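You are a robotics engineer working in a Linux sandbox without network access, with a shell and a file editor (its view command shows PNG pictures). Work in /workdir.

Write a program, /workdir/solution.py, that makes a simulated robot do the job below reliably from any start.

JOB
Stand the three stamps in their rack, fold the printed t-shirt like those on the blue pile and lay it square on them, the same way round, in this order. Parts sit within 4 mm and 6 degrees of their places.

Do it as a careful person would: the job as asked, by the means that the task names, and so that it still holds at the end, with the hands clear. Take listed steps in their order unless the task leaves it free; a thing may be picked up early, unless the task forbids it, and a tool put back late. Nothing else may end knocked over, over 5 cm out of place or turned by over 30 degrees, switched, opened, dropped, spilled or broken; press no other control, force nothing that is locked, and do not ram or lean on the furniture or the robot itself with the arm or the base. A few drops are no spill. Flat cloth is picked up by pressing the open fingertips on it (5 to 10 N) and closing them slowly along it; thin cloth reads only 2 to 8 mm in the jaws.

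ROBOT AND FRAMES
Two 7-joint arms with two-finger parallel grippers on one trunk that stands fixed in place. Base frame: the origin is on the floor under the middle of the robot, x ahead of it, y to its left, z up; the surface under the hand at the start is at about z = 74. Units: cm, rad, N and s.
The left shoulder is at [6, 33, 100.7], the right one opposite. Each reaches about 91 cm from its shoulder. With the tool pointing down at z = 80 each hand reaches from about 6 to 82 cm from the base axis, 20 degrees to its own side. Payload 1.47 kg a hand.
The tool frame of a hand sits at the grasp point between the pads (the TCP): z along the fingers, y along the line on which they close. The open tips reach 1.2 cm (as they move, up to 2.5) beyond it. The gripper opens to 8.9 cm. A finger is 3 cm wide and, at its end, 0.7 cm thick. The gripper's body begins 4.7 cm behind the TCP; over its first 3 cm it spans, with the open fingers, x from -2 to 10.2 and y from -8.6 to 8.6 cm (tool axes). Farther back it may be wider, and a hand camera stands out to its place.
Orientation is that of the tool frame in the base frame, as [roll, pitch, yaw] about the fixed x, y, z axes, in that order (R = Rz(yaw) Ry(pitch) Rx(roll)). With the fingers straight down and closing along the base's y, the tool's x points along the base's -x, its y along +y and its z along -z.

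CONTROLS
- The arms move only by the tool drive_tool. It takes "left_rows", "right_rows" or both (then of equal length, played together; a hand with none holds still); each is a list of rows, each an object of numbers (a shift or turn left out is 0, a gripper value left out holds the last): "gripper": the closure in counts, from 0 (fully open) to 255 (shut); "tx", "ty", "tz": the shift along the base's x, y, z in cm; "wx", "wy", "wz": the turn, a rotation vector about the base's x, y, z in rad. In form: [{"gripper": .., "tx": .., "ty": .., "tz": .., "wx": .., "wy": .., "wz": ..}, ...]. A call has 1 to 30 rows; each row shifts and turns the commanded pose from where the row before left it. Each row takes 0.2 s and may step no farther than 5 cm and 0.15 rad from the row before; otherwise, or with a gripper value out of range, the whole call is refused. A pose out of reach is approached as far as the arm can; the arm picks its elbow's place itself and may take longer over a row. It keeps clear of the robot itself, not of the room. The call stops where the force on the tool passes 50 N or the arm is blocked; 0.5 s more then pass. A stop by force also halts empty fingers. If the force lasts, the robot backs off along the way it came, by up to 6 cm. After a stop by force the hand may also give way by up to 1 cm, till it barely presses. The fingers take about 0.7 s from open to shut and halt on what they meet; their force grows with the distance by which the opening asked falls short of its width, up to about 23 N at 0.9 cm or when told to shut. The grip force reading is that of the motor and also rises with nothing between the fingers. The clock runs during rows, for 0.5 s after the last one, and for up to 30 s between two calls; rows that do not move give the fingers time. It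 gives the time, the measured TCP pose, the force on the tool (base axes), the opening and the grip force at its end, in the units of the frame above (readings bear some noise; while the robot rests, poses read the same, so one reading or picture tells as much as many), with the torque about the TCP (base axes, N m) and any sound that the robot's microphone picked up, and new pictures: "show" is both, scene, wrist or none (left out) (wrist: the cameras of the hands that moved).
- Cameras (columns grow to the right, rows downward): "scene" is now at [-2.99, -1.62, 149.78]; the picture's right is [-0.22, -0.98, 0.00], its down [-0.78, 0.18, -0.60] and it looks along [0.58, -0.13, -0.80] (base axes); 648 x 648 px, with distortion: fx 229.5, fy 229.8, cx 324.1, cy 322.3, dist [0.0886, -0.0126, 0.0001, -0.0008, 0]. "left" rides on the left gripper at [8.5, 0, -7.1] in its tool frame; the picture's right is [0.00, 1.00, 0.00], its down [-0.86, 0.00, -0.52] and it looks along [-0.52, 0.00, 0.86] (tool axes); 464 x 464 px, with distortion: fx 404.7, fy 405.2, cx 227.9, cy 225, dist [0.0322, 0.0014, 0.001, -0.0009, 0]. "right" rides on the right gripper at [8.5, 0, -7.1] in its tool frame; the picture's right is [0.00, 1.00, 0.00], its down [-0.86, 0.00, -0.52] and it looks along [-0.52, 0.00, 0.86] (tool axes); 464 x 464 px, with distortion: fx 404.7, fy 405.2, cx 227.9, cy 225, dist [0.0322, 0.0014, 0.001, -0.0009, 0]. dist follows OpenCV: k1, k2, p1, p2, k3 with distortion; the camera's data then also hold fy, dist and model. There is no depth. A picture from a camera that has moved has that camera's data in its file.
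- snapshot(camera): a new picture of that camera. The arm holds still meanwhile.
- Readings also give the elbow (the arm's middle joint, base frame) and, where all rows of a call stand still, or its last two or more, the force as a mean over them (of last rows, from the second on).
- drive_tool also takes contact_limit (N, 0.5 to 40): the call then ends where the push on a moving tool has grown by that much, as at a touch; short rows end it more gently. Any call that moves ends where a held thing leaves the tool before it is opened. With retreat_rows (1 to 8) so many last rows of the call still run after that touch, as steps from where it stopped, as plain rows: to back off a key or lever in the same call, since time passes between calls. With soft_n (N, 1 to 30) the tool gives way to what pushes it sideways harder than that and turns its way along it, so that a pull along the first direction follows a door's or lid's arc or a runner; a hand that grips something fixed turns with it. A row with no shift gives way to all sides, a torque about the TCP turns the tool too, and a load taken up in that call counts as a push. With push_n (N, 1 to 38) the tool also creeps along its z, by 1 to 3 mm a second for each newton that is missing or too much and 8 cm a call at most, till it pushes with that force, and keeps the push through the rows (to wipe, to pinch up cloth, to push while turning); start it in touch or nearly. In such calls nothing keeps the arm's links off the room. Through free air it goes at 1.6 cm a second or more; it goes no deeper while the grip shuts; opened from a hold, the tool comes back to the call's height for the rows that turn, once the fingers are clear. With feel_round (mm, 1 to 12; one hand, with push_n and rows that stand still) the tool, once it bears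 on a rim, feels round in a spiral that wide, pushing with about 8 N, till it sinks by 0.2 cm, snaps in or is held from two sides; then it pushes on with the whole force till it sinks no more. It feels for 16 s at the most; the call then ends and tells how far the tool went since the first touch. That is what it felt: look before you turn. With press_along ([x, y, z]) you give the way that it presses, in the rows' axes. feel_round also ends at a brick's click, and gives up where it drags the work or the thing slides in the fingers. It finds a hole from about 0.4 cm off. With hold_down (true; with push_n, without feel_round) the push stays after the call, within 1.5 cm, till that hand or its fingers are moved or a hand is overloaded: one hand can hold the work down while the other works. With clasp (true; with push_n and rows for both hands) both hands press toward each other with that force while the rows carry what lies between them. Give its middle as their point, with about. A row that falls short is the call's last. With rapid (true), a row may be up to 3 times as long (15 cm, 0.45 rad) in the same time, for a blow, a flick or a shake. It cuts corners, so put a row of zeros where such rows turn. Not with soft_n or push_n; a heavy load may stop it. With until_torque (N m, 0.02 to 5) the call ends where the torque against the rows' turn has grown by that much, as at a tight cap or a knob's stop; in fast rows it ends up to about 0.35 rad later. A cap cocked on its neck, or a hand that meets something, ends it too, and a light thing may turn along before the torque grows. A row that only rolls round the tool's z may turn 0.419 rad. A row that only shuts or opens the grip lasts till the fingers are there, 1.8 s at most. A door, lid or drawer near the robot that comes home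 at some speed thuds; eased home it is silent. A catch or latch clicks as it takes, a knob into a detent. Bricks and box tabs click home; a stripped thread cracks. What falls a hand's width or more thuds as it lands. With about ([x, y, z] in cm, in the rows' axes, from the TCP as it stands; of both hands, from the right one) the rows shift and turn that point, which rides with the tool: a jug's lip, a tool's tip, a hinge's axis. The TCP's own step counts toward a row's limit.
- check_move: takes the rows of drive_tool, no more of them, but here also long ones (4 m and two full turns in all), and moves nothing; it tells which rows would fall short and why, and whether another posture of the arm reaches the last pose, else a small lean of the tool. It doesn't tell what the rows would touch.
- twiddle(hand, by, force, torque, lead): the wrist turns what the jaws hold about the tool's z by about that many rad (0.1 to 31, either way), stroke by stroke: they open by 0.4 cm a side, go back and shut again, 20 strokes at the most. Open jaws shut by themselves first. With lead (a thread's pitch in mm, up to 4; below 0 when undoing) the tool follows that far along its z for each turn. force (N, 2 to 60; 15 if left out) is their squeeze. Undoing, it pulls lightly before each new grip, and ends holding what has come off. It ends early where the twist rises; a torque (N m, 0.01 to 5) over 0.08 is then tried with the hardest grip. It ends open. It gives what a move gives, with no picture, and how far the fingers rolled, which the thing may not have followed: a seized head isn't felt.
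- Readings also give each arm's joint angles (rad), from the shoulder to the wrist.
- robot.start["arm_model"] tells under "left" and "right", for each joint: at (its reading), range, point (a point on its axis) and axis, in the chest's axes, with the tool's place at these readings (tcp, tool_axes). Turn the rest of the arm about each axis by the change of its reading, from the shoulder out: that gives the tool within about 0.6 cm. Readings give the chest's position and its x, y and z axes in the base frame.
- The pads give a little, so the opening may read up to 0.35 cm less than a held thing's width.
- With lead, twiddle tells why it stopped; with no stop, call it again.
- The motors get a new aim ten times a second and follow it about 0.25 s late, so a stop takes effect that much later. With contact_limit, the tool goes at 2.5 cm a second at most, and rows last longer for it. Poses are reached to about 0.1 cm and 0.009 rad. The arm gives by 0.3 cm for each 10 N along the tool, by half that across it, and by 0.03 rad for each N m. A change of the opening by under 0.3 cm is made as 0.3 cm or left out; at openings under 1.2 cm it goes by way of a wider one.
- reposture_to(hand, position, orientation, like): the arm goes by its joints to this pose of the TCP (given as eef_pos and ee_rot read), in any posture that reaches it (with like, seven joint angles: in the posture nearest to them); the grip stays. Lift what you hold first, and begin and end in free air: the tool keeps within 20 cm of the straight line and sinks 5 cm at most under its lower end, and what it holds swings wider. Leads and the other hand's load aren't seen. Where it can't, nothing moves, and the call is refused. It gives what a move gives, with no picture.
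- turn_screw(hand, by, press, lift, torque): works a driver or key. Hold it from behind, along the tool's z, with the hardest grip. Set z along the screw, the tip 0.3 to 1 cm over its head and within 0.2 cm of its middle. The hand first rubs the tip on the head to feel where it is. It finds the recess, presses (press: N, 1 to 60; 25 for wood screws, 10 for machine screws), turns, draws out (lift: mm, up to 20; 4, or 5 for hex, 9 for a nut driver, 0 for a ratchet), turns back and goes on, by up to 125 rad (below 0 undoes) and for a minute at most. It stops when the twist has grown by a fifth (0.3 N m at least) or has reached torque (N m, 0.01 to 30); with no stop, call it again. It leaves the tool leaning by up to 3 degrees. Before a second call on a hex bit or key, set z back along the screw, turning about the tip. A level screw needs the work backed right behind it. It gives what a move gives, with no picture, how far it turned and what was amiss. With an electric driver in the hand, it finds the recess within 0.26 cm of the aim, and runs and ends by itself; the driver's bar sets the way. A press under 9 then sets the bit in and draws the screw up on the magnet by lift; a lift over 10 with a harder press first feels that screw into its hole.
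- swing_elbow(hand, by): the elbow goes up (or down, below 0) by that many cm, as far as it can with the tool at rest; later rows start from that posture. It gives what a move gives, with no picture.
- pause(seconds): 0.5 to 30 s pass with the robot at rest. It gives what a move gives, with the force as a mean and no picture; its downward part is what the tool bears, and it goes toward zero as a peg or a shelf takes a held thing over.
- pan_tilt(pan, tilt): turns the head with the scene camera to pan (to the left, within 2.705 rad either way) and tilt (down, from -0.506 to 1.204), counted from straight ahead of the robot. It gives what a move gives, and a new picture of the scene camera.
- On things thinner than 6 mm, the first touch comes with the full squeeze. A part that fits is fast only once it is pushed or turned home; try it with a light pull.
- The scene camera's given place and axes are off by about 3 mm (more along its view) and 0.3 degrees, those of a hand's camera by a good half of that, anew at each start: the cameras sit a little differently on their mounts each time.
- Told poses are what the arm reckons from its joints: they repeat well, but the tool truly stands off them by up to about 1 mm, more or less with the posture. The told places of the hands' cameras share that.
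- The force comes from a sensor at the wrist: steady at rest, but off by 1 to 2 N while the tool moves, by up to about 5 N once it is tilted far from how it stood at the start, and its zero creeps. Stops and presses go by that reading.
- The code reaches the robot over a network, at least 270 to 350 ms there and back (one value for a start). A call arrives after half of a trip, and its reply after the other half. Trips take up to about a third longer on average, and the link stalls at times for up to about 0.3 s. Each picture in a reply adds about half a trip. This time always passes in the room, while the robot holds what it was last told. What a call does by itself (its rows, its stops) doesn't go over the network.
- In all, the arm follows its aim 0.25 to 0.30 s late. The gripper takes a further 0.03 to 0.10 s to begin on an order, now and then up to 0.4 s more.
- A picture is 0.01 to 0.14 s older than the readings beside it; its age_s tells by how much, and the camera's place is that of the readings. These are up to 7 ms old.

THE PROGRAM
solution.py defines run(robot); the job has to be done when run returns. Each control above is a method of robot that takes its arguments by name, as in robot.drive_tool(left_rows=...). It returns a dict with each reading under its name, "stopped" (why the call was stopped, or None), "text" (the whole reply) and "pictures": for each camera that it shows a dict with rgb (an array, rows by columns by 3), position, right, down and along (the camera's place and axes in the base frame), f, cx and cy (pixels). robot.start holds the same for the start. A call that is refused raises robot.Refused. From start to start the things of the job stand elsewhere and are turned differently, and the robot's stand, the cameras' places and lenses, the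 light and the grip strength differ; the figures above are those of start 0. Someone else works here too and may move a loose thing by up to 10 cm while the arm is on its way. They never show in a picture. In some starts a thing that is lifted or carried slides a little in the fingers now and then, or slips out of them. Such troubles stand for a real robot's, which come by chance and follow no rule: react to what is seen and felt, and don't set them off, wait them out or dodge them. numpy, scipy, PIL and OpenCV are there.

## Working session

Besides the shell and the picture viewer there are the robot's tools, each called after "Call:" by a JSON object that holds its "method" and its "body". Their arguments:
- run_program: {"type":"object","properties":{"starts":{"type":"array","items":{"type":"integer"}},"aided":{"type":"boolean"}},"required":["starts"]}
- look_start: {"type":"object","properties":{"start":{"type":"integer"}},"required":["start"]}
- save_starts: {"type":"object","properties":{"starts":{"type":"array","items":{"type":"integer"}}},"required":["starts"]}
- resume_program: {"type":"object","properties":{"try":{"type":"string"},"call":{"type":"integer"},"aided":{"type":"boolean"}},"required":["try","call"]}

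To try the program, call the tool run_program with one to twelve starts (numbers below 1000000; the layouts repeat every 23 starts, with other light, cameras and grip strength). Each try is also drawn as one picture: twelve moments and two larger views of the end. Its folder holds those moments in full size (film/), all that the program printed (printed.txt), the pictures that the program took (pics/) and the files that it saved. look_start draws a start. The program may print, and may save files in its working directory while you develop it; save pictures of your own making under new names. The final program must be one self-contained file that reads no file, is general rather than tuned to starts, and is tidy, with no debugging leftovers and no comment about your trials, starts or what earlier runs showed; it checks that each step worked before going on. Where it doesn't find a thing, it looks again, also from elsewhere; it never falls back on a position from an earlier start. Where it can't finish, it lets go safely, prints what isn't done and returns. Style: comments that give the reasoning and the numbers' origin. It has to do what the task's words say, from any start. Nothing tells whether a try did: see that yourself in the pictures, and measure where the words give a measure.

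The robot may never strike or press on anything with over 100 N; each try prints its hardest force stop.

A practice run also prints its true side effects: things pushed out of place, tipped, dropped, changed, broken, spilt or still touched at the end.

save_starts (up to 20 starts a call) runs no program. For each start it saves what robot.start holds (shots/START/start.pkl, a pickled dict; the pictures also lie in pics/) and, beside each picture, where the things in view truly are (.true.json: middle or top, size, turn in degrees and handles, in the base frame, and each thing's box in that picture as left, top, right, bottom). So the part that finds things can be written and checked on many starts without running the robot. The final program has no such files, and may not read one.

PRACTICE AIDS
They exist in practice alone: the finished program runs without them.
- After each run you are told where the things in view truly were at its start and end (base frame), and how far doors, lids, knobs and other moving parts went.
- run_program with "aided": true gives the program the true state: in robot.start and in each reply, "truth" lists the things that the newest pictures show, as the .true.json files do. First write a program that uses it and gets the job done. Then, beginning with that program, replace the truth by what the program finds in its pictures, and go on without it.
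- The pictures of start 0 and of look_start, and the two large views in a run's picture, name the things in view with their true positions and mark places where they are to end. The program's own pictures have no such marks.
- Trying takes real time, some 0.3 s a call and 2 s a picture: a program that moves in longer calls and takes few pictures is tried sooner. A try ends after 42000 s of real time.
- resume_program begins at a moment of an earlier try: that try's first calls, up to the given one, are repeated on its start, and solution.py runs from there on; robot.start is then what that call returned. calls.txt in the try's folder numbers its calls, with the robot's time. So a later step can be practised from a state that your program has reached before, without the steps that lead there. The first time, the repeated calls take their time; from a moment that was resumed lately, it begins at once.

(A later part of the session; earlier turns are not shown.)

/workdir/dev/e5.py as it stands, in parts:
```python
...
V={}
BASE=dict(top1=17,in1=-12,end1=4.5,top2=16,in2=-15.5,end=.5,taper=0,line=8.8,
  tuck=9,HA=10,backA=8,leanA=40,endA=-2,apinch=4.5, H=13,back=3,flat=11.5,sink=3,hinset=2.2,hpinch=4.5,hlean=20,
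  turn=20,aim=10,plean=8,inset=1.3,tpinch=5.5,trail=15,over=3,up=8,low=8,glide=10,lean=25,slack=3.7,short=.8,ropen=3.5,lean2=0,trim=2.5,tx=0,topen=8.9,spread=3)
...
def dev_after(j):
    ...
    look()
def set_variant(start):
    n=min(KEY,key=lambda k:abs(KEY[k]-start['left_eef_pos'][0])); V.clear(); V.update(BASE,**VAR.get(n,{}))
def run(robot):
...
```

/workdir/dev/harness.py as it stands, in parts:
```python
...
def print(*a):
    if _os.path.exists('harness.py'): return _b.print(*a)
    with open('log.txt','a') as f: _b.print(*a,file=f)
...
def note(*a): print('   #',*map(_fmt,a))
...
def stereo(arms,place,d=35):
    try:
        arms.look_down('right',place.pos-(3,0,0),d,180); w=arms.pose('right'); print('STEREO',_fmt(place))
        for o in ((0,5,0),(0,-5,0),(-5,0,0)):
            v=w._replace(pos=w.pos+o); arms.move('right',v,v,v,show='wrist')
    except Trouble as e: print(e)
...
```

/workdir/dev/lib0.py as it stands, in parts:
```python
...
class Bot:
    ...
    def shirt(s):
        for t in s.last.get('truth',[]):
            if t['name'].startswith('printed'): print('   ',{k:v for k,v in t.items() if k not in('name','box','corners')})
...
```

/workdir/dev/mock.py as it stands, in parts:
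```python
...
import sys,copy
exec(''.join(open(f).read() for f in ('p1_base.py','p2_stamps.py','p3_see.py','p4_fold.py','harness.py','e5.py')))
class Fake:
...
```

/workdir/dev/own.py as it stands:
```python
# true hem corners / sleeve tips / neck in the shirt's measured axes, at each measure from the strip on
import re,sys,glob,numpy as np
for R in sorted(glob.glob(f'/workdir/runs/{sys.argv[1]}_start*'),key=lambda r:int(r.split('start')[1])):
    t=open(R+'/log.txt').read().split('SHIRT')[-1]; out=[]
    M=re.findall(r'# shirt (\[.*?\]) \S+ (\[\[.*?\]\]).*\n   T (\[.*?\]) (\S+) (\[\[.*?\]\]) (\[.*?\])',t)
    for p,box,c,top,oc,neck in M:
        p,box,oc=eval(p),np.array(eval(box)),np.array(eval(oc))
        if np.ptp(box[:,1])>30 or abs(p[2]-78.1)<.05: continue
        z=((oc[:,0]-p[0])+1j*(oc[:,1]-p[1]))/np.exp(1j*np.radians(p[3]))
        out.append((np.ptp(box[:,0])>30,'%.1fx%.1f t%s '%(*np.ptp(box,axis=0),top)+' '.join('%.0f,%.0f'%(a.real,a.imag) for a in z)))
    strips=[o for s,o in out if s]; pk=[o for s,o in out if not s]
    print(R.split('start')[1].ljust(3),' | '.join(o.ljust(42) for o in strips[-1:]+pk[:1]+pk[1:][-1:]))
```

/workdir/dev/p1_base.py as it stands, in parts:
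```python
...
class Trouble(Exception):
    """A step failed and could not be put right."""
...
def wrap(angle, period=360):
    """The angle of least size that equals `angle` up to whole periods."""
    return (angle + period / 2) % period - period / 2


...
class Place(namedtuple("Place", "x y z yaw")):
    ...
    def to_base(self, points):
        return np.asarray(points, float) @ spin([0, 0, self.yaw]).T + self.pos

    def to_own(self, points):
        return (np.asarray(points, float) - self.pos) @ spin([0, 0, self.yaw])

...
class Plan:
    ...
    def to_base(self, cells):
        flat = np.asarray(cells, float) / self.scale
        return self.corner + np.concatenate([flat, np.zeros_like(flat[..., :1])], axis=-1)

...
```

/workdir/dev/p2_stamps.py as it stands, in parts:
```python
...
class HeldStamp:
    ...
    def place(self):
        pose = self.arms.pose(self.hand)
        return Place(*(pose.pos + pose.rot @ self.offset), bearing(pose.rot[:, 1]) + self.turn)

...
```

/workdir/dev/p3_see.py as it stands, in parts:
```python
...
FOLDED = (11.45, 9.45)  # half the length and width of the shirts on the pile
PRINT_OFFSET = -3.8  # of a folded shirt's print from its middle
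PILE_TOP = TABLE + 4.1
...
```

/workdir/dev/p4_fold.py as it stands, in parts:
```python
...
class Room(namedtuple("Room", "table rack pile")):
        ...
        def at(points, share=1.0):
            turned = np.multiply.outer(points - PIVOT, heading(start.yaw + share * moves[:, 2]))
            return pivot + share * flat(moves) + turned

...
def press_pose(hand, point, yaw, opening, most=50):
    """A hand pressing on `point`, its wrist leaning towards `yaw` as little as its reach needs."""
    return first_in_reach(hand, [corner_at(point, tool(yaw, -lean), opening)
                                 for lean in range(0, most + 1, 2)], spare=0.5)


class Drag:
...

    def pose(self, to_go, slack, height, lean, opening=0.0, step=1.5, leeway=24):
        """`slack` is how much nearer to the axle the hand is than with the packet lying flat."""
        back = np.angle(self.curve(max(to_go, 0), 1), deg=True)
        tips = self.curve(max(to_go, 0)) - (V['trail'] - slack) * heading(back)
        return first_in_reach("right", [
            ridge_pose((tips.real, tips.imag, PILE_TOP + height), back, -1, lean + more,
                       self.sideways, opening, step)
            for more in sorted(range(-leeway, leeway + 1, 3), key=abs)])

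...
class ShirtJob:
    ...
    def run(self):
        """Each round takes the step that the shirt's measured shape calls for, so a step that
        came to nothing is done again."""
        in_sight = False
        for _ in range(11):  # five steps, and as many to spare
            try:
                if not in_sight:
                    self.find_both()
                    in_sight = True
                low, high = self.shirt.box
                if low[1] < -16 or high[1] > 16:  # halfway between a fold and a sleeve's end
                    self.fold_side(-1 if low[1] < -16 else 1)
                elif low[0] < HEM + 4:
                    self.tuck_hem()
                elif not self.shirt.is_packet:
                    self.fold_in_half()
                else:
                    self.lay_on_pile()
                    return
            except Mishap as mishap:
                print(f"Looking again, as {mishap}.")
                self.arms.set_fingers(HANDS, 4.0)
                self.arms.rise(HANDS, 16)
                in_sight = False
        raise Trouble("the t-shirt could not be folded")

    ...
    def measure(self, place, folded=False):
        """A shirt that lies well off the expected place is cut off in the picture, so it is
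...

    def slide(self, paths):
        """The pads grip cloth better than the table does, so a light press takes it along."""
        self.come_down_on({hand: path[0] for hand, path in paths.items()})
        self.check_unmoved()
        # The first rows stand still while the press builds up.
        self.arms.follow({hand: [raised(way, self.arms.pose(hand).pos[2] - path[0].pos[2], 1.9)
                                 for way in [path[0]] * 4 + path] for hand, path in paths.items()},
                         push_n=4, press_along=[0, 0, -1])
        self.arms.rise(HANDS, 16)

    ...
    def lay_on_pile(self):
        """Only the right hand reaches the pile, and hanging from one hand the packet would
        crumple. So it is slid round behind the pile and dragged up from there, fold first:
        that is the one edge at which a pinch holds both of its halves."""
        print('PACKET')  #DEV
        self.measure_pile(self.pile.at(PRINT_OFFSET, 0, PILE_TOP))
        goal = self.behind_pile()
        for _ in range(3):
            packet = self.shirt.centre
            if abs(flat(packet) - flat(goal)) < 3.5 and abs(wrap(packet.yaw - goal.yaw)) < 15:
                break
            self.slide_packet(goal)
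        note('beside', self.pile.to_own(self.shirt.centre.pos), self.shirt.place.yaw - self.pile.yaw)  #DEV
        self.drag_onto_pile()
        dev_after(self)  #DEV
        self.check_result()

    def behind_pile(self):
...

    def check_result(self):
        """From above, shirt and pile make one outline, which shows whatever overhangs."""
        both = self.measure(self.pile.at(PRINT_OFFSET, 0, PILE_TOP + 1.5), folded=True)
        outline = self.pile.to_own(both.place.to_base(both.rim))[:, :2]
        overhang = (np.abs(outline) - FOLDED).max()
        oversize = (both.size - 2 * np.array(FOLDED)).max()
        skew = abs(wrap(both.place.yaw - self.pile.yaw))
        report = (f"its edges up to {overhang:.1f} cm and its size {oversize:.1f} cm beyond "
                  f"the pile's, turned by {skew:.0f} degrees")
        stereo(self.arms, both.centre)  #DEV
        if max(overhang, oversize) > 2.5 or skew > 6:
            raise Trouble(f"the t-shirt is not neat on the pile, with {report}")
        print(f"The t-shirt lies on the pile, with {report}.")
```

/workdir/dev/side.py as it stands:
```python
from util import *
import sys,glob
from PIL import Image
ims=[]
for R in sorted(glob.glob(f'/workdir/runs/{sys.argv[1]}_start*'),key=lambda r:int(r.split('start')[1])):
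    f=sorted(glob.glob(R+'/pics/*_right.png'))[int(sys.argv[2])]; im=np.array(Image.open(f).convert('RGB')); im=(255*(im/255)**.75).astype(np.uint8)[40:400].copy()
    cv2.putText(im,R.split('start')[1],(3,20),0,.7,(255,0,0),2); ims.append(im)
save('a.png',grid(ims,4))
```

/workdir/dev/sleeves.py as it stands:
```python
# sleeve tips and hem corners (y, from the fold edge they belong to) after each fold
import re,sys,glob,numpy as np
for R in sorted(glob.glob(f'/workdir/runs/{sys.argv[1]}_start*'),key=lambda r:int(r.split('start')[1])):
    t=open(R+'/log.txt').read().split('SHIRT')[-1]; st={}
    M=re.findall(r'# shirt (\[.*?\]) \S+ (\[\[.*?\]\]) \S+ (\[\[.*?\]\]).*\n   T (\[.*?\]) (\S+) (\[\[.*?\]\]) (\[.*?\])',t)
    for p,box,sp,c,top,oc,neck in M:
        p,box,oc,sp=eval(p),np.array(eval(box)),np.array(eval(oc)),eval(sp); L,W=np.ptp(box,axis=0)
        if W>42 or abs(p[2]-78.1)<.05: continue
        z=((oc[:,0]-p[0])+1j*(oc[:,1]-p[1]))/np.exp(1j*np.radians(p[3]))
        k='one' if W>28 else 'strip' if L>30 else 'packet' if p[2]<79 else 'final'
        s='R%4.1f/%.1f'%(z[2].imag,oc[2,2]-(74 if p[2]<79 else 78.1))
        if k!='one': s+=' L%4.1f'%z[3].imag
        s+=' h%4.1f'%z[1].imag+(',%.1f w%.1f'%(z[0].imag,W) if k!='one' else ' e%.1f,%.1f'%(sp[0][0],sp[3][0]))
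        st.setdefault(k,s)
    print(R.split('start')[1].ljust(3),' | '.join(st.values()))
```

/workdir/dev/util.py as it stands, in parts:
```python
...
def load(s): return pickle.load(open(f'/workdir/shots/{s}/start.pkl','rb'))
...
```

View /workdir/dev/final018.png

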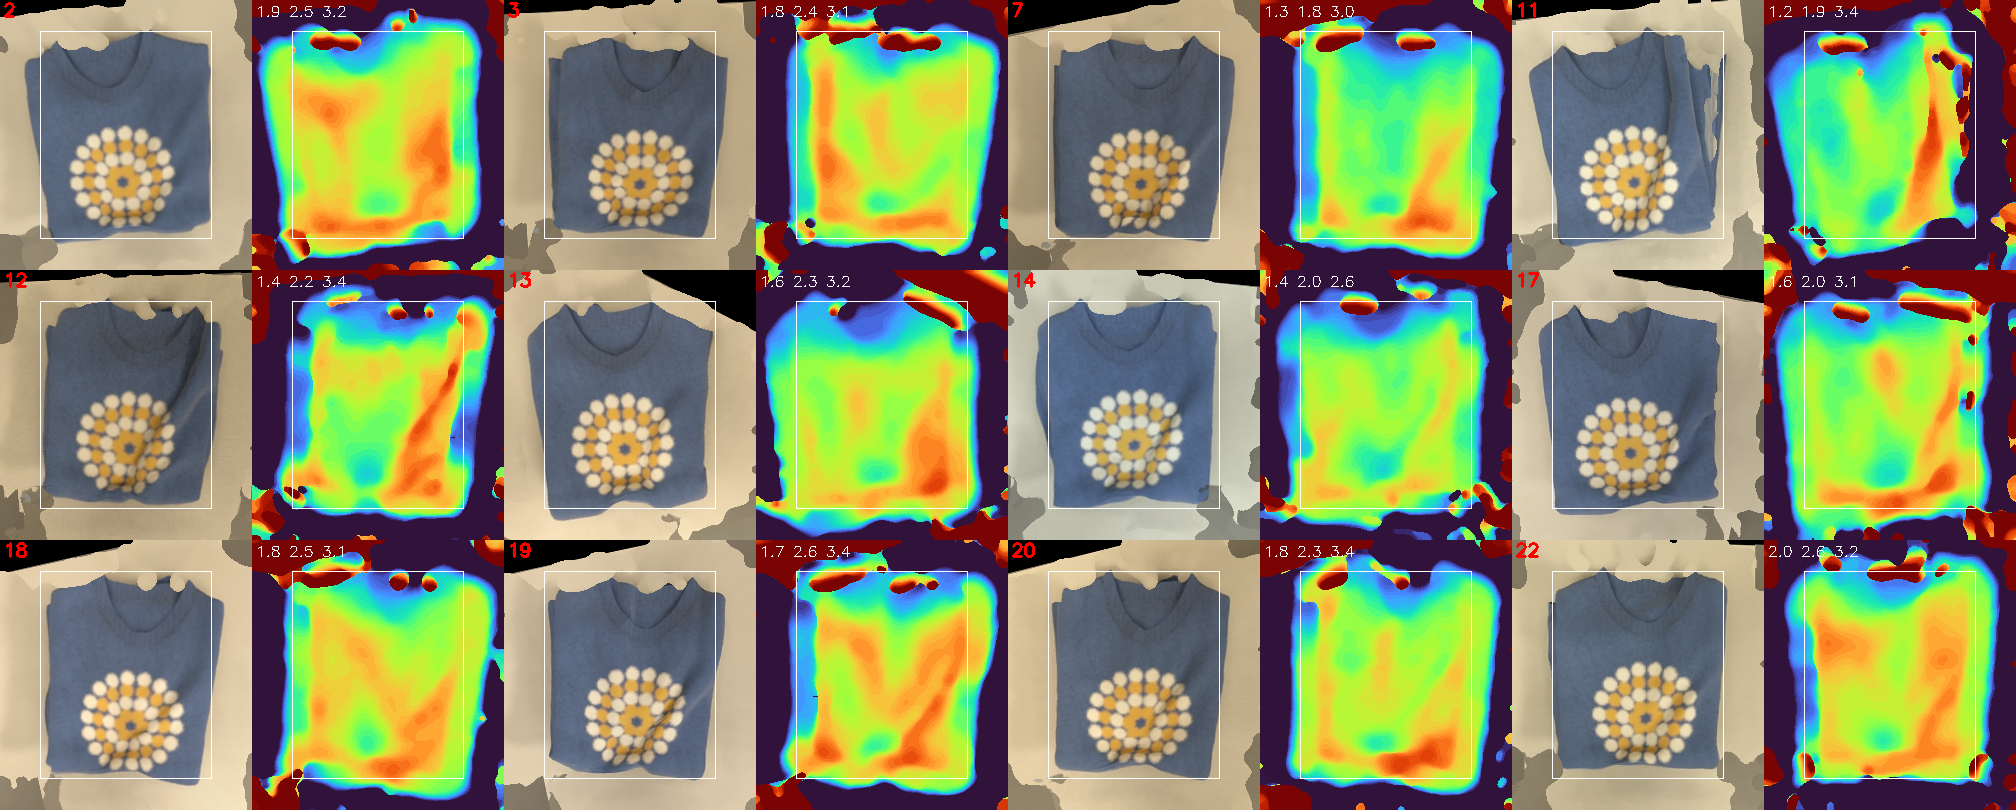

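```bash
cd /workdir/dev; python - <<'E'
import re,glob,pickle,numpy as np
for r in ('017','018','019'):
  for R in sorted(glob.glob(f'/workdir/runs/{r}_start*'),key=lambda r:int(r.split('start')[1])):
    t=open(R+'/log.txt').read().split('SHIRT')[-1].split('# beside')[0]
    M=re.findall(r'# shirt (\[.*?\]) \S+ (\[\[.*?\]\]) \S+ (\[\[.*\]\])',t); o=[]
    for p,box,sp in M:
        p,box,sp=eval(p),np.array(eval(box)),np.array(eval(sp))
        if np.ptp(box[:,1])>30 or abs(p[2]-78.1)<.05: continue
        o.append((len(sp),'%.1fx%.1f '%tuple(np.ptp(box,axis=0))+' '.join('%.1f/%.1f'%tuple(s) for s in sp)))
    s=[b for a,b in o if a==5]; 
    print(R[-12:].split('/')[-1].ljust(12),(s[0] if s else '').ljust(62),'|',o[-1][1] if o else '')
L=pickle.load(open(R+'/log.pkl','rb')); print([t for t in L[0][4] if t['name'].startswith(('folded','printed'))])
E
```

```text
017_start0   44.2x18.2 -8.8/9.0 -9.0/8.7 -9.0/8.7 -8.7/8.7 -8.6/8.7         | 24.4x19.3 -9.0/8.9 -9.4/9.3 -9.2/9.6
017_start1   44.3x18.1 -8.7/9.4 -8.7/9.3 -8.7/9.2 -8.6/9.2 -8.5/9.1         | 24.7x18.5 -8.7/9.3 -8.7/9.4 -8.6/9.1
017_start4   44.2x19.2 -8.8/10.2 -8.4/9.9 -8.4/9.5 -8.2/9.3 -8.0/9.2        | 24.7x20.1 -8.2/11.2 -8.2/11.6 -8.4/9.8
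017_start5   44.2x18.3 -9.1/8.7 -8.8/8.9 -8.9/8.9 -8.9/8.8 -9.0/8.8         | 24.2x18.4 -9.0/9.2 -8.6/8.6 -8.7/8.6
017_start6   44.3x19.2 -9.9/9.2 -9.5/9.2 -9.3/9.1 -9.4/8.9 -9.4/8.7         | 24.5x19.3 -9.4/8.9 -9.7/9.1 -9.8/9.3
017_start8   44.4x19.0 -8.3/10.5 -8.2/10.7 -8.1/10.4 -8.0/10.3 -8.1/10.4    | 23.4x20.6 -8.1/11.7 -8.6/11.8 -8.3/10.7
017_start9   43.6x18.4 -9.0/9.1 -9.1/9.1 -9.1/9.1 -9.2/9.1 -9.0/9.2         | 23.7x19.8 -9.1/9.5 -9.6/10.0 -9.2/9.7
017_start10  43.9x18.4 -9.3/9.0 -9.2/9.0 -9.3/8.7 -9.0/8.6 -8.8/8.7         | 19.8x18.6 -6.7/8.9 -9.7/8.5 -9.2/8.4
017_start15  44.0x19.2 -9.9/9.2 -9.5/9.2 -9.3/9.1 -9.5/9.1 -9.3/9.0         | 24.1x20.8 -9.7/9.7 -9.7/10.3 -9.2/9.5
017_start16  44.2x18.0 -8.7/9.2 -8.7/9.2 -8.6/9.2 -8.5/8.9 -8.6/9.1         | 23.6x20.0 -8.8/9.2 -9.0/9.7 -9.3/10.6
017_start19  44.2x19.4 -10.3/8.8 -10.3/8.6 -10.5/8.5 -10.2/8.6 -10.0/8.7    | 35.8x19.6 -10.4/8.4 -10.3/8.5 -10.0/8.6
017_start21  44.2x19.0 -9.6/9.3 -9.3/9.1 -9.4/8.9 -9.3/8.9 -9.1/9.0         | 22.2x20.2 -9.6/9.3 -10.0/9.5 -9.9/9.9
018_start2   44.4x19.1 -9.7/9.1 -9.3/9.2 -9.3/9.0 -9.3/8.8 -9.3/8.9         | 22.6x20.0 -9.6/8.8 -9.8/9.3 -10.2/9.8
018_start3   44.2x18.0 -8.8/9.2 -8.6/9.0 -8.4/8.9 -8.4/8.8 -8.5/9.2         | 22.6x19.0 -8.0/9.5 -8.3/9.9 -8.8/10.2
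018_start7   44.0x18.6 -9.5/8.9 -9.2/8.8 -9.0/8.6 -9.0/8.3 -9.1/8.6         | 22.6x18.9 -8.8/9.1 -9.0/9.1 -9.2/9.6
018_start11  43.6x18.1 -8.9/8.8 -8.7/8.9 -8.8/8.9 -8.8/8.8 -9.0/8.9         | 22.6x18.3 -8.5/9.0 -8.4/9.2 -8.7/9.6
018_start12  44.0x19.4 -9.6/9.7 -9.3/9.2 -9.4/8.8 -9.2/8.7 -9.0/8.9         | 23.0x18.6 -8.9/9.3 -8.9/9.1 -9.1/9.0
018_start13  43.9x18.6 -9.4/8.7 -9.4/9.1 -8.9/9.1 -9.2/8.9 -9.3/8.6         | 23.5x19.4 -9.0/9.3 -9.3/9.3 -9.5/9.4
018_start14  43.9x18.2 -8.9/9.1 -8.8/8.8 -8.8/9.0 -8.8/8.8 -8.8/8.9         | 23.2x19.6 -8.8/9.4 -9.0/10.4 -9.0/9.6
018_start17  44.5x19.2 -10.3/8.5 -10.3/8.7 -10.4/8.6 -10.3/8.4 -10.2/8.3    | 23.4x20.1 -10.3/8.7 -10.4/8.8 -10.5/9.0
018_start18  44.1x18.1 -8.8/9.0 -8.8/9.1 -8.9/9.1 -8.8/9.1 -8.7/9.2         | 22.8x19.0 -8.6/9.2 -8.9/9.2 -9.1/9.8
018_start19  44.3x18.2 -8.8/8.8 -8.8/8.9 -8.9/8.9 -8.9/9.1 -8.9/9.0         | 22.6x18.8 -8.7/9.7 -8.7/9.5 -9.0/9.8
018_start20  44.2x18.4 -8.7/9.1 -9.0/9.2 -9.0/9.1 -9.0/9.2 -9.1/9.3         | 23.0x19.4 -8.8/9.0 -9.0/9.6 -9.2/10.2
018_start22  44.5x18.9 -9.1/9.7 -8.5/9.4 -8.3/9.3 -8.3/9.2 -8.4/9.0         | 22.4x19.6 -8.0/9.6 -8.3/10.0 -8.9/10.2
019_start0   44.2x18.5 -9.0/9.3 -9.2/8.8 -9.1/8.5 -9.0/8.9 -8.9/8.9         | 23.6x19.4 -9.4/9.0 -9.4/9.4 -9.6/9.6
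019_start1   44.2x18.4 -9.3/9.1 -9.3/9.1 -9.3/8.9 -9.3/8.9 -9.3/8.9         | 23.6x19.8 -9.6/9.4 -9.5/10.1 -9.7/9.2
019_start4   44.3x18.1 -8.8/9.1 -8.7/9.0 -8.7/8.8 -8.8/8.9 -8.8/9.1         | 22.6x18.3 -8.8/8.9 -8.7/8.7 -8.9/9.3
019_start5   43.9x18.5 -9.6/8.8 -9.5/8.4 -9.6/8.4 -9.4/8.5 -9.5/8.5         | 23.9x20.2 -10.1/8.3 -10.3/9.1 -10.5/9.2
019_start6   44.2x19.1 -9.6/9.5 -9.5/9.3 -9.2/9.2 -9.1/9.0 -8.8/9.0         | 23.2x20.3 -9.6/8.9 -10.2/9.4 -9.7/9.9
019_start8   44.3x19.1 -9.7/9.3 -9.5/9.2 -9.7/9.1 -9.6/9.0 -9.4/9.3         | 22.9x19.4 -9.6/9.4 -9.6/9.6 -9.6/9.3
019_start9   43.9x18.8 -8.8/8.9 -8.9/9.0 -9.1/9.1 -9.2/9.1 -9.1/9.5         | 23.3x19.3 -8.7/9.2 -9.1/9.3 -9.3/9.9
019_start10  44.1x19.5 -9.7/8.9 -10.0/9.2 -10.2/9.1 -9.9/9.1 -9.7/9.0       | 23.4x21.3 -10.1/9.3 -10.4/9.7 -10.9/10.2
019_start12  44.0x19.1 -9.9/9.0 -9.6/9.0 -9.6/8.7 -9.4/8.5 -9.3/8.8         | 23.9x19.6 -9.0/9.6 -9.3/9.8 -9.5/9.8
019_start18  44.4x18.9 -9.2/8.9 -9.3/9.1 -9.5/9.1 -9.4/9.0 -9.2/9.4         | 23.4x20.2 -9.0/9.2 -9.4/9.8 -9.3/10.7
019_start19  44.5x19.2 -10.0/8.9 -9.9/9.0 -10.0/8.7 -9.5/8.6 -8.8/8.7       | 23.8x19.4 -9.5/9.8 -9.3/9.6 -9.2/9.3
019_start20  44.0x19.1 -9.0/9.2 -9.0/9.4 -9.2/9.2 -9.3/9.3 -9.1/9.7         | 23.3x19.5 -8.7/9.1 -9.4/9.3 -9.4/9.8
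[{'name': 'printed t-shirt', 'centre': [60.1, -10.0, 74.2], 'corners': [[71.6, 15.2, 74.3], [37.0, 6.7, 74.2], [37.0, -26.6, 74.2], [71.6, -35.2, 74.3]], 'top_z': 74.8, 'own_corners': [[37.0, 6.7, 74.2], [37.0, -26.6, 74.2], [71.6, -35.2, 74.3], [71.6, 15.2, 74.3]], 'lies_open': 1.0, 'neck': [80.4, -10.0, 74.2]}]
```

```bash
cd /workdir/dev; python own.py 019; python sleeves.py 019 | head -30; python - <<'E'
import pickle
L=pickle.load(open('/workdir/runs/019_start9/log.pkl','rb')); print([t for l in L for t in l[4] if t['name'].startswith(('folded'))][-2:])
E
```

```text
0   35.4x19.1 t77.3 -12,4 -12,-4 7,5 6,-6      | 23.0x19.6 t78.2 7,4 9,-4 8,4 7,-5          | 23.2x19.8 t81.8 7,4 11,-3 9,4 7,-5        
1   35.8x19.3 t77.3 -11,4 -11,-5 6,4 7,-6      | 23.2x20.1 t77.6 7,4 10,-4 7,3 8,-5         | 23.1x19.8 t81.7 8,5 11,-3 8,3 8,-4        
4   34.8x18.7 t77.6 -12,4 -12,-5 7,3 6,-5      | 22.7x18.5 t78.4 10,3 7,-4 8,3 7,-5         | 22.0x19.2 t82.6 12,3 9,-5 9,2 8,-5        
5   35.5x19.3 t77.3 -11,4 -11,-5 8,-3 7,-6     | 23.4x20.3 t77.5 10,5 9,-5 10,-4 7,-6       | 23.6x21.8 t82.1 10,6 10,-3 10,-3 7,-4     
6   35.1x19.9 t77.0 -10,4 -11,-5 7,2 7,-5      | 22.8x20.4 t78.0 9,4 7,-5 9,1 7,-4          | 25.2x20.6 t81.6 10,4 9,-4 10,1 8,-4       
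8   35.2x19.5 t76.7 -12,2 -11,-5 6,4 7,-5      | 22.4x19.5 t78.1 6,3 8,-4 6,3 7,-5          | 22.9x19.6 t81.8 6,3 9,-4 7,3 7,-5         
9   34.6x18.8 t77.0 -10,3 -10,-3 6,5 7,-5      | 23.1x19.3 t77.7 11,4 9,-3 8,5 8,-4         | 22.8x19.7 t81.6 12,4 11,-2 9,4 8,-4       
10  36.1x19.9 t77.4 -12,3 -13,-6 7,3 7,-5      | 23.4x21.4 t77.2 11,4 11,-6 9,2 8,-4        | 23.4x21.8 t81.9 12,5 13,-4 9,2 9,-3       
12  35.0x18.7 t77.2 -12,2 -12,-4 6,4 6,-6      | 23.2x19.8 t77.3 7,3 8,-4 9,3 8,-5          | 23.1x21.0 t81.7 9,3 11,-4 11,2 8,-4       
18  35.3x18.9 t77.2 -11,2 -10,-4 6,4 7,-5      | 23.0x20.1 t77.7 10,2 10,-4 7,4 8,-4        | 23.1x20.7 t81.6 11,2 11,-5 7,4 8,-3       
19  35.2x19.2 t77.2 -11,2 -11,-4 6,4 7,-5      | 23.5x19.2 t77.5 5,3 10,-4 7,3 6,-5         | 23.3x19.8 t81.4 5,3 10,-5 8,3 7,-5        
20  34.9x19.1 t77.3 -10,3 -11,-4 6,5 7,-5      | 22.7x19.4 t77.7 9,4 9,-4 8,4 7,-5          | 23.2x20.7 t81.8 11,4 10,-4 9,4 8,-4       
0   R 5.4/0.1 h-2.3 e-8.5,-8.5 | R 5.0/0.1 L-6.1 h-3.5,3.7 w18.5 | R 3.8/1.3 L-5.4 h-4.1,4.1 w19.6 | R 3.9/1.5 L-5.1 h-2.9,4.5 w19.9
1   R 5.3/0.1 h-3.2 e-8.7,-8.8 | R 4.2/0.1 L-5.5 h-4.1,3.5 w18.4 | R 2.8/1.6 L-4.9 h-4.2,4.2 w20.1 | R 2.9/1.4 L-4.7 h-4.1,4.2 w19.5
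4   R 4.7/0.1 h-4.0 e-8.7,-8.4 | R 3.1/0.1 L-5.3 h-3.2,3.8 w18.1 | R 2.6/0.8 L-5.1 h-4.5,3.3 w18.5 | R 2.3/0.7 L-5.4 h-4.6,2.5 w18.3
5   R 0.6/0.1 h-3.1 e-9.0,-9.0 | R-1.2/0.1 L-4.5 h-3.7,3.8 w18.5 | R-4.1/0.7 L-5.6 h-5.3,4.8 w20.3 | R-4.8/1.1 L-5.8 h-5.3,3.8 w21.1
6   R 3.0/0.7 h-3.4 e-8.8,-8.8 | R 2.0/0.1 L-5.0 h-4.5,3.8 w19.1 | R 0.8/0.4 L-4.1 h-4.6,3.8 w20.4 | R 1.6/0.6 L-3.5 h-3.7,3.8 w20.1
8   R 5.1/0.7 h-3.4 e-8.9,-8.9 | R 4.3/0.1 L-5.3 h-4.7,3.3 w19.1 | R 3.2/1.5 L-4.8 h-4.4,2.6 w19.5 | R 3.1/1.2 L-4.9 h-4.0,2.5 w19.3
9   R 5.2/0.6 h-3.1 e-8.6,-8.8 | R 5.0/0.1 L-5.0 h-2.9,3.2 w18.8 | R 4.8/1.2 L-4.0 h-2.7,4.4 w19.3 | R 4.1/1.1 L-4.6 h-3.1,3.6 w19.9
10  R 4.8/0.7 h-3.1 e-8.9,-9.1 | R 3.5/0.1 L-4.6 h-4.8,3.2 w19.5 | R 1.5/0.5 L-3.6 h-6.4,4.1 w21.4 | R 2.4/0.6 L-2.6 h-4.3,4.8 w21.8
12  R 5.5/0.1 h-3.0 e-8.6,-8.8 | R 4.6/0.1 L-5.6 h-4.7,3.5 w19.1 | R 2.6/0.6 L-5.2 h-4.1,3.3 w19.8 | R 1.9/0.7 L-4.8 h-4.1,3.1 w20.9
18  R 4.6/0.7 h-3.3 e-8.8,-8.9 | R 4.3/0.1 L-5.0 h-3.7,2.8 w18.9 | R 3.9/0.9 L-3.6 h-4.3,2.4 w20.1 | R 3.8/1.0 L-3.6 h-4.1,1.5 w20.3
19  R 5.1/0.1 h-3.1 e-8.7,-8.8 | R 4.3/0.1 L-5.3 h-4.4,3.1 w19.2 | R 3.3/1.1 L-5.3 h-4.3,3.3 w19.2 | R 3.4/0.9 L-5.0 h-4.0,3.7 w19.7
20  R 5.1/0.7 h-3.2 e-8.7,-8.8 | R 4.9/0.1 L-5.4 h-3.8,2.9 w19.1 | R 4.3/1.6 L-4.7 h-3.8,3.8 w19.4 | R 4.2/1.2 L-4.6 h-3.4,3.7 w20.8
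[{'name': 'folded blue t-shirt', 'centre': [54.4, -56.4, 77.1], 'size': [18.9, 22.9, 2.1], 'yaw': -77.0, 'tilt': 0, 'foot_top_z': [76.1, 78.2]}, {'name': 'folded blue t-shirt', 'centre': [55.7, -56.3, 75.0], 'size': [18.9, 22.9, 2.1], 'yaw': -80.0, 'tilt': 0, 'foot_top_z': [73.8, 76.2]}]
```

```bash
cd /workdir/dev; python side.py 019 -1
```

```text
(no output)
```

View /workdir/dev/a.png

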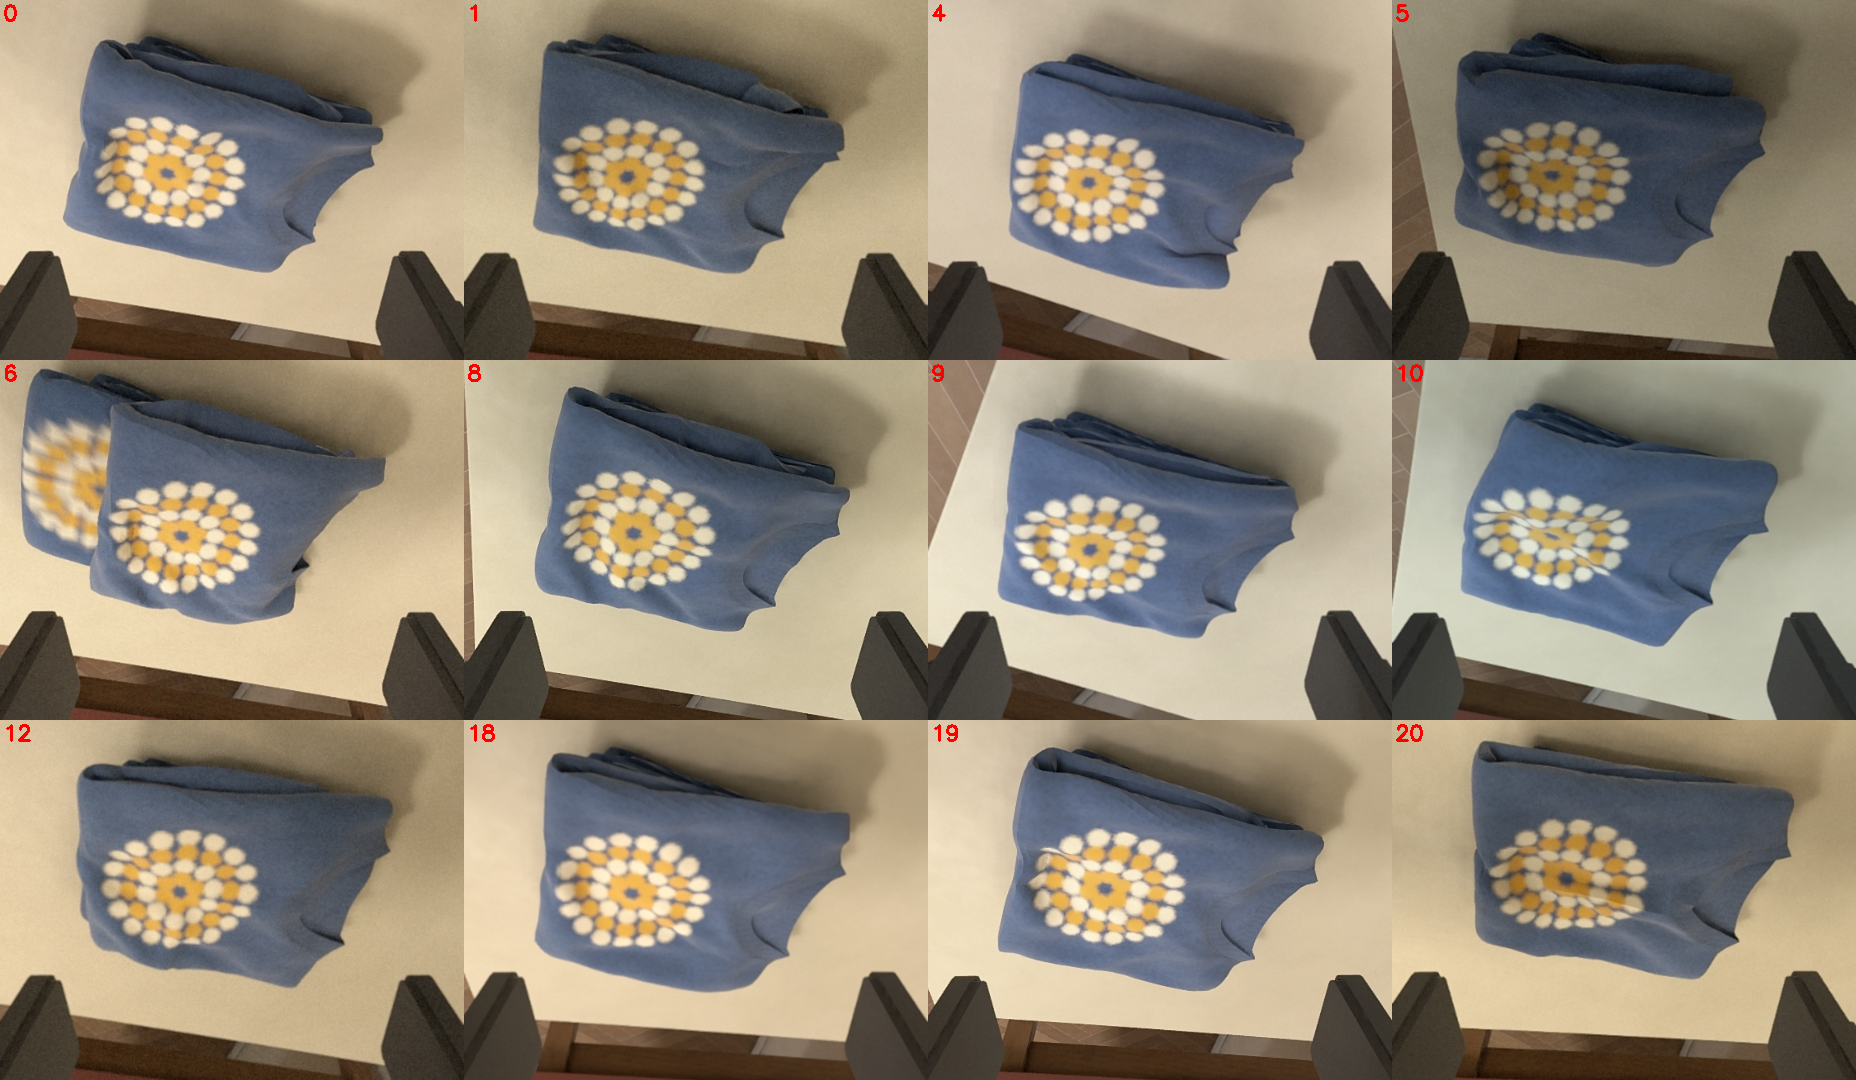

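```bash
cd /workdir/dev; cp p4_fold.py p4_v019.py; cp e5.py e5_v019.py; python - <<'E'
s=open('p4_fold.py').read()
s=s.replace("""                    self.lay_on_pile()
                    return
""","""                    self.lay_on_pile()
                    break
""")
s=s.replace("""                in_sight = False
        raise Trouble("the t-shirt could not be folded")
""","""                in_sight = False
        else:
            raise Trouble("the t-shirt could not be folded")
        self.square_up()
        self.check_result()
""")
s=s.replace("""        dev_after(self)  #DEV
        self.check_result()
""","")
s=s.replace("def slide(self, paths):","def slide(self, paths, press=4):").replace("push_n=4, press_along","push_n=press, press_along")
i=s.index("    def check_result(self):")
s=s[:i]+'''    def measure_on_pile(self):
        """From above, shirt and pile make one outline, which shows whatever overhangs."""
        self.shirt = self.measure(self.pile.at(PRINT_OFFSET, 0, PILE_TOP + 1.5), folded=True)
        stereo(self.arms, self.shirt.centre)  #DEV

    @property
    def outline(self):
        """The shirt's outline in the pile's axes."""
        return self.pile.to_own(self.shirt.place.to_base(self.shirt.rim))[:, :2]

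    def square_up(self):
        """Where a shoulder overhangs, a light press swings the shirt back about its fold. Only
        the upper half follows, so more than about a centimetre would bare the lower one."""
        self.measure_on_pile()
        shoulders = self.outline[self.outline[:, 0] > 3, 1]
        off_middle = (shoulders.min() + shoulders.max()) / 2
        note('shoulders', shoulders.min(), shoulders.max())  #DEV
        if np.abs(shoulders).max() > FOLDED[1] + V['trimat'] and abs(off_middle) > 0.6:
            hinges = [self.pile.at(-9, 0, PILE_TOP + 1.8, -np.sign(off_middle) * turn)
                      for turn in range(9)]
            self.slide({"right": [press_pose("right", hinge.to_base((13, 0, 0)), hinge.yaw + 180, 6)
                                  for hinge in hinges]}, press=2)
            self.measure_on_pile()

    def check_result(self):
        overhang = (np.abs(self.outline) - FOLDED).max()
        oversize = (self.shirt.size - 2 * np.array(FOLDED)).max()
        skew = abs(wrap(self.shirt.place.yaw - self.pile.yaw))
        report = (f"its edges up to {overhang:.1f} cm and its size {oversize:.1f} cm beyond "
                  f"the pile's, turned by {skew:.0f} degrees")
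        if max(overhang, oversize) > 2.5 or skew > 6:
            raise Trouble(f"the t-shirt is not neat on the pile, with {report}")
        print(f"The t-shirt lies on the pile, with {report}.")
'''
open('p4_fold.py','w').write(s)
e=open('e5.py').read()
i=e.index('BASE=');j=e.index('def set_variant')
e=e[:i]+'''BASE=dict(top1=19,in1=-15,end1=3,top2=16,in2=-15,end=.5,taper=0,line=8.4,
  tuck=9,HA=10,backA=8,leanA=40,endA=-2,apinch=4.5, H=13.5,back=3,flat=11.5,sink=3,hinset=2.2,hpinch=4.5,hlean=20,
  turn=20,aim=10,plean=8,inset=1.3,tpinch=5.5,trail=15,over=4.5,up=8,low=7,glide=10,lean=50,slack=3.7,short=.8,ropen=3.5,lean2=35,trimat=1.3)
VAR={
 2:dict(line=8.2,top2=16.5), 3:dict(top2=16.7), 4:dict(line=8.2), 7:dict(top1=18,in1=-13,end1=4.5), 13:dict(top1=18,in1=-13,end1=4.5,top2=16.7), 17:dict(end1=4.5), 14:dict(end1=4.5,top2=16.7),
}
'''+e[j:]
e=e.replace("V.update(BASE,**VAR.get(n,{}))","V.update(BASE,**VAR.get(n,{})); print('VARIANT',n,VAR.get(n))")
open('e5.py','w').write(e)
E
cat mockall.sh; cat p1_base.py p2_stamps.py p3_see.py p4_fold.py harness.py e5.py > ../solution.py; sed -n 1,80p mock.py
```

```text
for i in $(seq 0 22); do echo $i; done | xargs -P 2 -n 12 sh -c 'python mock.py "$@" > /tmp/mock$1.txt 2>&1' _
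cat /tmp/mock0.txt /tmp/mock12.txt | grep -v "STEREO\|beside\|HALF\|PACKET\|lies on" | sed -e 's/\[0.0, 0.0, 0.0, 0.0, 0.0, 0.0, 0.0, 0.0\]//; s/   # //; s/\.0\b//g; s/, 0, 0, 0//g; s/, 7[45][.4]*,/,/;s/, /,/g' | tr '\n' ' ' | sed 's/start/\nstart/g' | cut -c1-520
# kinematic mock: replays saved pictures to catch plain coding errors in the shirt part
from util import *
import sys,copy
exec(''.join(open(f).read() for f in ('p1_base.py','p2_stamps.py','p3_see.py','p4_fold.py','harness.py','e5.py')))
class Fake:
    class Refused(Exception): pass
    truth=None
    def __init__(s,n): s.start=load(n); s.st={k:v for k,v in s.start.items() if k!='pictures'}; s.worst=0
    def rep(s): return dict(s.st,pictures={},text='',stopped=None)
    def chk(s,h):
        w=Waypoint(np.array(s.st[h+'_eef_pos']),Rotation.from_euler('xyz',s.st[h+'_ee_rot']).as_matrix())
        if (stretch(h,w)>63.4 or abs(wrist_roll(h,w))>163) and np.linalg.norm(w.pos-s.worst)>9: s.worst=w.pos; print('   !!',h,w.pos.round(1),round(stretch(h,w),1),round(wrist_roll(h,w)))
    def drive_tool(s,**k):
        for h in HANDS:
            for r in k.get(h+'_rows',[]):
                s.st[h+'_eef_pos']=np.add(s.st[h+'_eef_pos'],[r['tx'],r['ty'],r['tz']])
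                s.st[h+'_ee_rot']=(Rotation.from_rotvec([r['wx'],r['wy'],r['wz']])*Rotation.from_euler('xyz',s.st[h+'_ee_rot'])).as_euler('xyz')
                if 'gripper' in r: s.st[h+'_gripper_width']=max(.35,8.9*(1-r['gripper']/255))
                s.chk(h)
        if k.get('push_n')==4 and 'left_rows' in k:
            W={h:np.array(s.st[h+'_eef_pos'])-24.7*Rotation.from_euler('xyz',s.st[h+'_ee_rot']).as_matrix()[:,2] for h in HANDS}; r=flat(SHOULDER['right']); z=(flat(W['left'])-r)/(flat(W['right'])-r)*abs(flat(W['right'])-r)
            print('rows',len(k['left_rows']),'aside %.0f back %.0f'%(z.imag,abs(flat(W['right'])-r)-z.real))
        return s.rep()
    def check_move(s,**k): return {'text':''}
    def reposture_to(s,hand,position,orientation,like): s.st[hand+'_eef_pos']=position; s.st[hand+'_ee_rot']=orientation; s.chk(hand); return s.rep()
    def snapshot(s,camera): return {'pictures':{camera:s.start['pictures'][camera]}}
half=[(-27.7,16.6),(0,16.6),(-.5,20),(6.9,25.2),(12.5,17),(16.3,7),(15.3,0)]
poly=np.array(half+[(x,-y) for x,y in half[::-1]],np.float32)
g=np.array(list(product(np.arange(-30,20,1/6),np.arange(-27,27,1/6),[0])))
FLAT=Shirt.__new__(Shirt); FLAT.points=g[[cv2.pointPolygonTest(poly,(float(a),float(b)),False)>0 for a,b,_ in g]]
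def shape(stage):
    s=copy.copy(FLAT); p=s.points
    if stage>=1: p=p[p[:,1]>-9.0]
    if stage>=2: p=p[p[:,1]<9.0]
    if stage>=3: p=p[p[:,0]>-19.6]
    if stage>=4: p=p[p[:,0]>-7.3]
    s.points=p; s.rim=p[np.array([len(x) for x in cKDTree(p).query_ball_point(p,0.18)])<5]; return s
SH=[shape(k) for k in range(5)]
dev_after=lambda j:None
for n in map(int,sys.argv[1:]):
    print('start',n); f=Fake(n); set_variant(f.start); V['slip']=0; arms=Arms(f); T=truth(n); sc=arms.picture('scene'); f.start=load(n); tb=find_table(sc)
    t=[t for t in T if t['name']=='stamp rack'][0]; c=[t for t in T if t['name'].startswith('printed')][0]['centre']
    j=ShirtJob(arms,tb,Place(*t['centre'][:2],74,t['yaw']))
    j.pile=[s for s in find_shirts(Plan(sc,(60,-40,77.5),70,2)) if s.place.y<c[1]-25][0].point_collar(0).centre
    stage=[0]; j.clutter=np.array([complex(tb.front+66,y) for y in range(int(tb.right+20),int(tb.right+27))])
    def measure(place,*a,**k):
        fr=sys._getframe(1); caller=fr.f_code.co_name
        stage[0]={'fold_side':stage[0]+1,'tuck_hem':3,'fold_in_half':4}.get(caller,stage[0])
        s=copy.copy(SH[stage[0]]); s.place=place.at(-1.8*(caller=='tuck_hem'),0,place.z); return s
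    j.measure=measure; j.check_unmoved=lambda:None; j.shirt=measure(Place(c[0]+4.6,c[1],74.4,0)); j.find_both=lambda:None; j.measure_pile=lambda p:None
    try: j.run()
    except Trouble as e: print('TROUBLE',e)
```

```bash
cd /workdir/dev; sed -i 's/step=1.5, leeway=24/step=1.5, leeway=24/; s/for more in sorted(range(-leeway, leeway + 1, 3), key=abs)\])/for more in sorted(range(-leeway, leeway + 1, 3), key=abs) if lean + more < 60])/' p4_fold.py; cat p1_base.py p2_stamps.py p3_see.py p4_fold.py harness.py e5.py > ../solution.py; timeout 500 python mock.py 11 12 20 2>&1 | grep -v "STEREO\|noturn" | cut -c1-150
```

```text
start 11
VARIANT 11 None
   # move [-4.0, 5.0, -60.0] [0.0, 0.0, 0.0, 0.0, 0.0, 0.0, 0.0, 0.0]
   # goal [68.2, -29.33, 74.4, -60.0] 77.92 6.73
rows 17 aside 36 back -4
   # move [-3.0, 4.0, -20.0] [0.0, 0.0, 0.0, 0.0, 0.0, 0.0, 0.0, 0.0]
   # goal [63.57, -25.92, 74.4, -80.0] 6.73 0.0
rows 11 aside 37 back -19
STRIP
   # move [12.0, 17.0, 60.0] [0.0, 0.0, 0.0, 0.0, 0.0, 0.0, 0.0, 0.0]
   # goal [76.94, -6.14, 75.0, -20.0] 42.2 2.33
rows 23 aside 13 back 7
   # move [0.0, 1.0, 20.0] [0.0, 0.0, 0.0, 0.0, 0.0, 0.0, 0.0, 0.0]
   # goal [77.24, -3.43, 75.0, 0.0] 2.33 0.0
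rows 11 aside 10 back 12
HALF
PACKET
   # turn 65.0
   # lean slide 30.0
   # beside [20.99, 23.37, -1.5] 65.0
   # lean sideways 33.0
   # shoulders -9.0 8.83
The t-shirt lies on the pile, with its edges up to 0.9 cm and its size 0.4 cm beyond the pile's, turned by 0 degrees.
start 12
VARIANT 12 None
   # move [-4.0, 5.0, -60.0] [0.0, 0.0, 0.0, 0.0, 0.0, 0.0, 0.0, 0.0]
   # goal [68.2, -29.33, 74.4, -60.0] 77.92 6.23
rows 17 aside 36 back -4
   # move [-3.0, 4.0, -20.0] [0.0, 0.0, 0.0, 0.0, 0.0, 0.0, 0.0, 0.0]
   # goal [63.57, -25.92, 74.4, -80.0] 6.23 0.0
rows 11 aside 37 back -19
STRIP
   # move [12.0, 17.0, 60.0] [0.0, 0.0, 0.0, 0.0, 0.0, 0.0, 0.0, 0.0]
   # goal [76.94, -6.14, 75.0, -20.0] 42.2 1.83
rows 23 aside 13 back 7
   # move [0.0, 1.0, 20.0] [0.0, 0.0, 0.0, 0.0, 0.0, 0.0, 0.0, 0.0]
   # goal [77.24, -3.43, 75.0, 0.0] 1.83 0.0
rows 11 aside 10 back 12
HALF
PACKET
   # turn 60.0
   # lean slide 28.0
   # beside [22.85, 22.09, -1.5] 60.0
   # lean sideways 30.0
   # shoulders -9.0 8.83
The t-shirt lies on the pile, with its edges up to 0.9 cm and its size 0.4 cm beyond the pile's, turned by 0 degrees.
start 20
VARIANT 20 None
   # move [-2.0, 7.0, -60.0] [0.17, 0.0, 0.0, 0.0, 0.03, 0.0, 0.0, 0.0]
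   # goal [60.2, -7.33, 74.4, -60.0] 25.6 0.13
rows 18 aside 26 back -20
STRIP
   # move [10.0, 0.0, 45.0] [0.0, 0.0, 0.0, 0.0, 0.0, 0.0, 0.0, 0.0]
   # goal [70.36, -5.54, 75.0, -15.0] 18.78 0.0
rows 17 aside 18 back 16
HALF
PACKET
   # turn 50.0
   # lean slide 26.0
   # beside [26.02, 18.96, -1.5] 50.0
   # lean sideways 18.0
   # shoulders -9.0 8.83
The t-shirt lies on the pile, with its edges up to 0.9 cm and its size 0.4 cm beyond the pile's, turned by 0 degrees.
```

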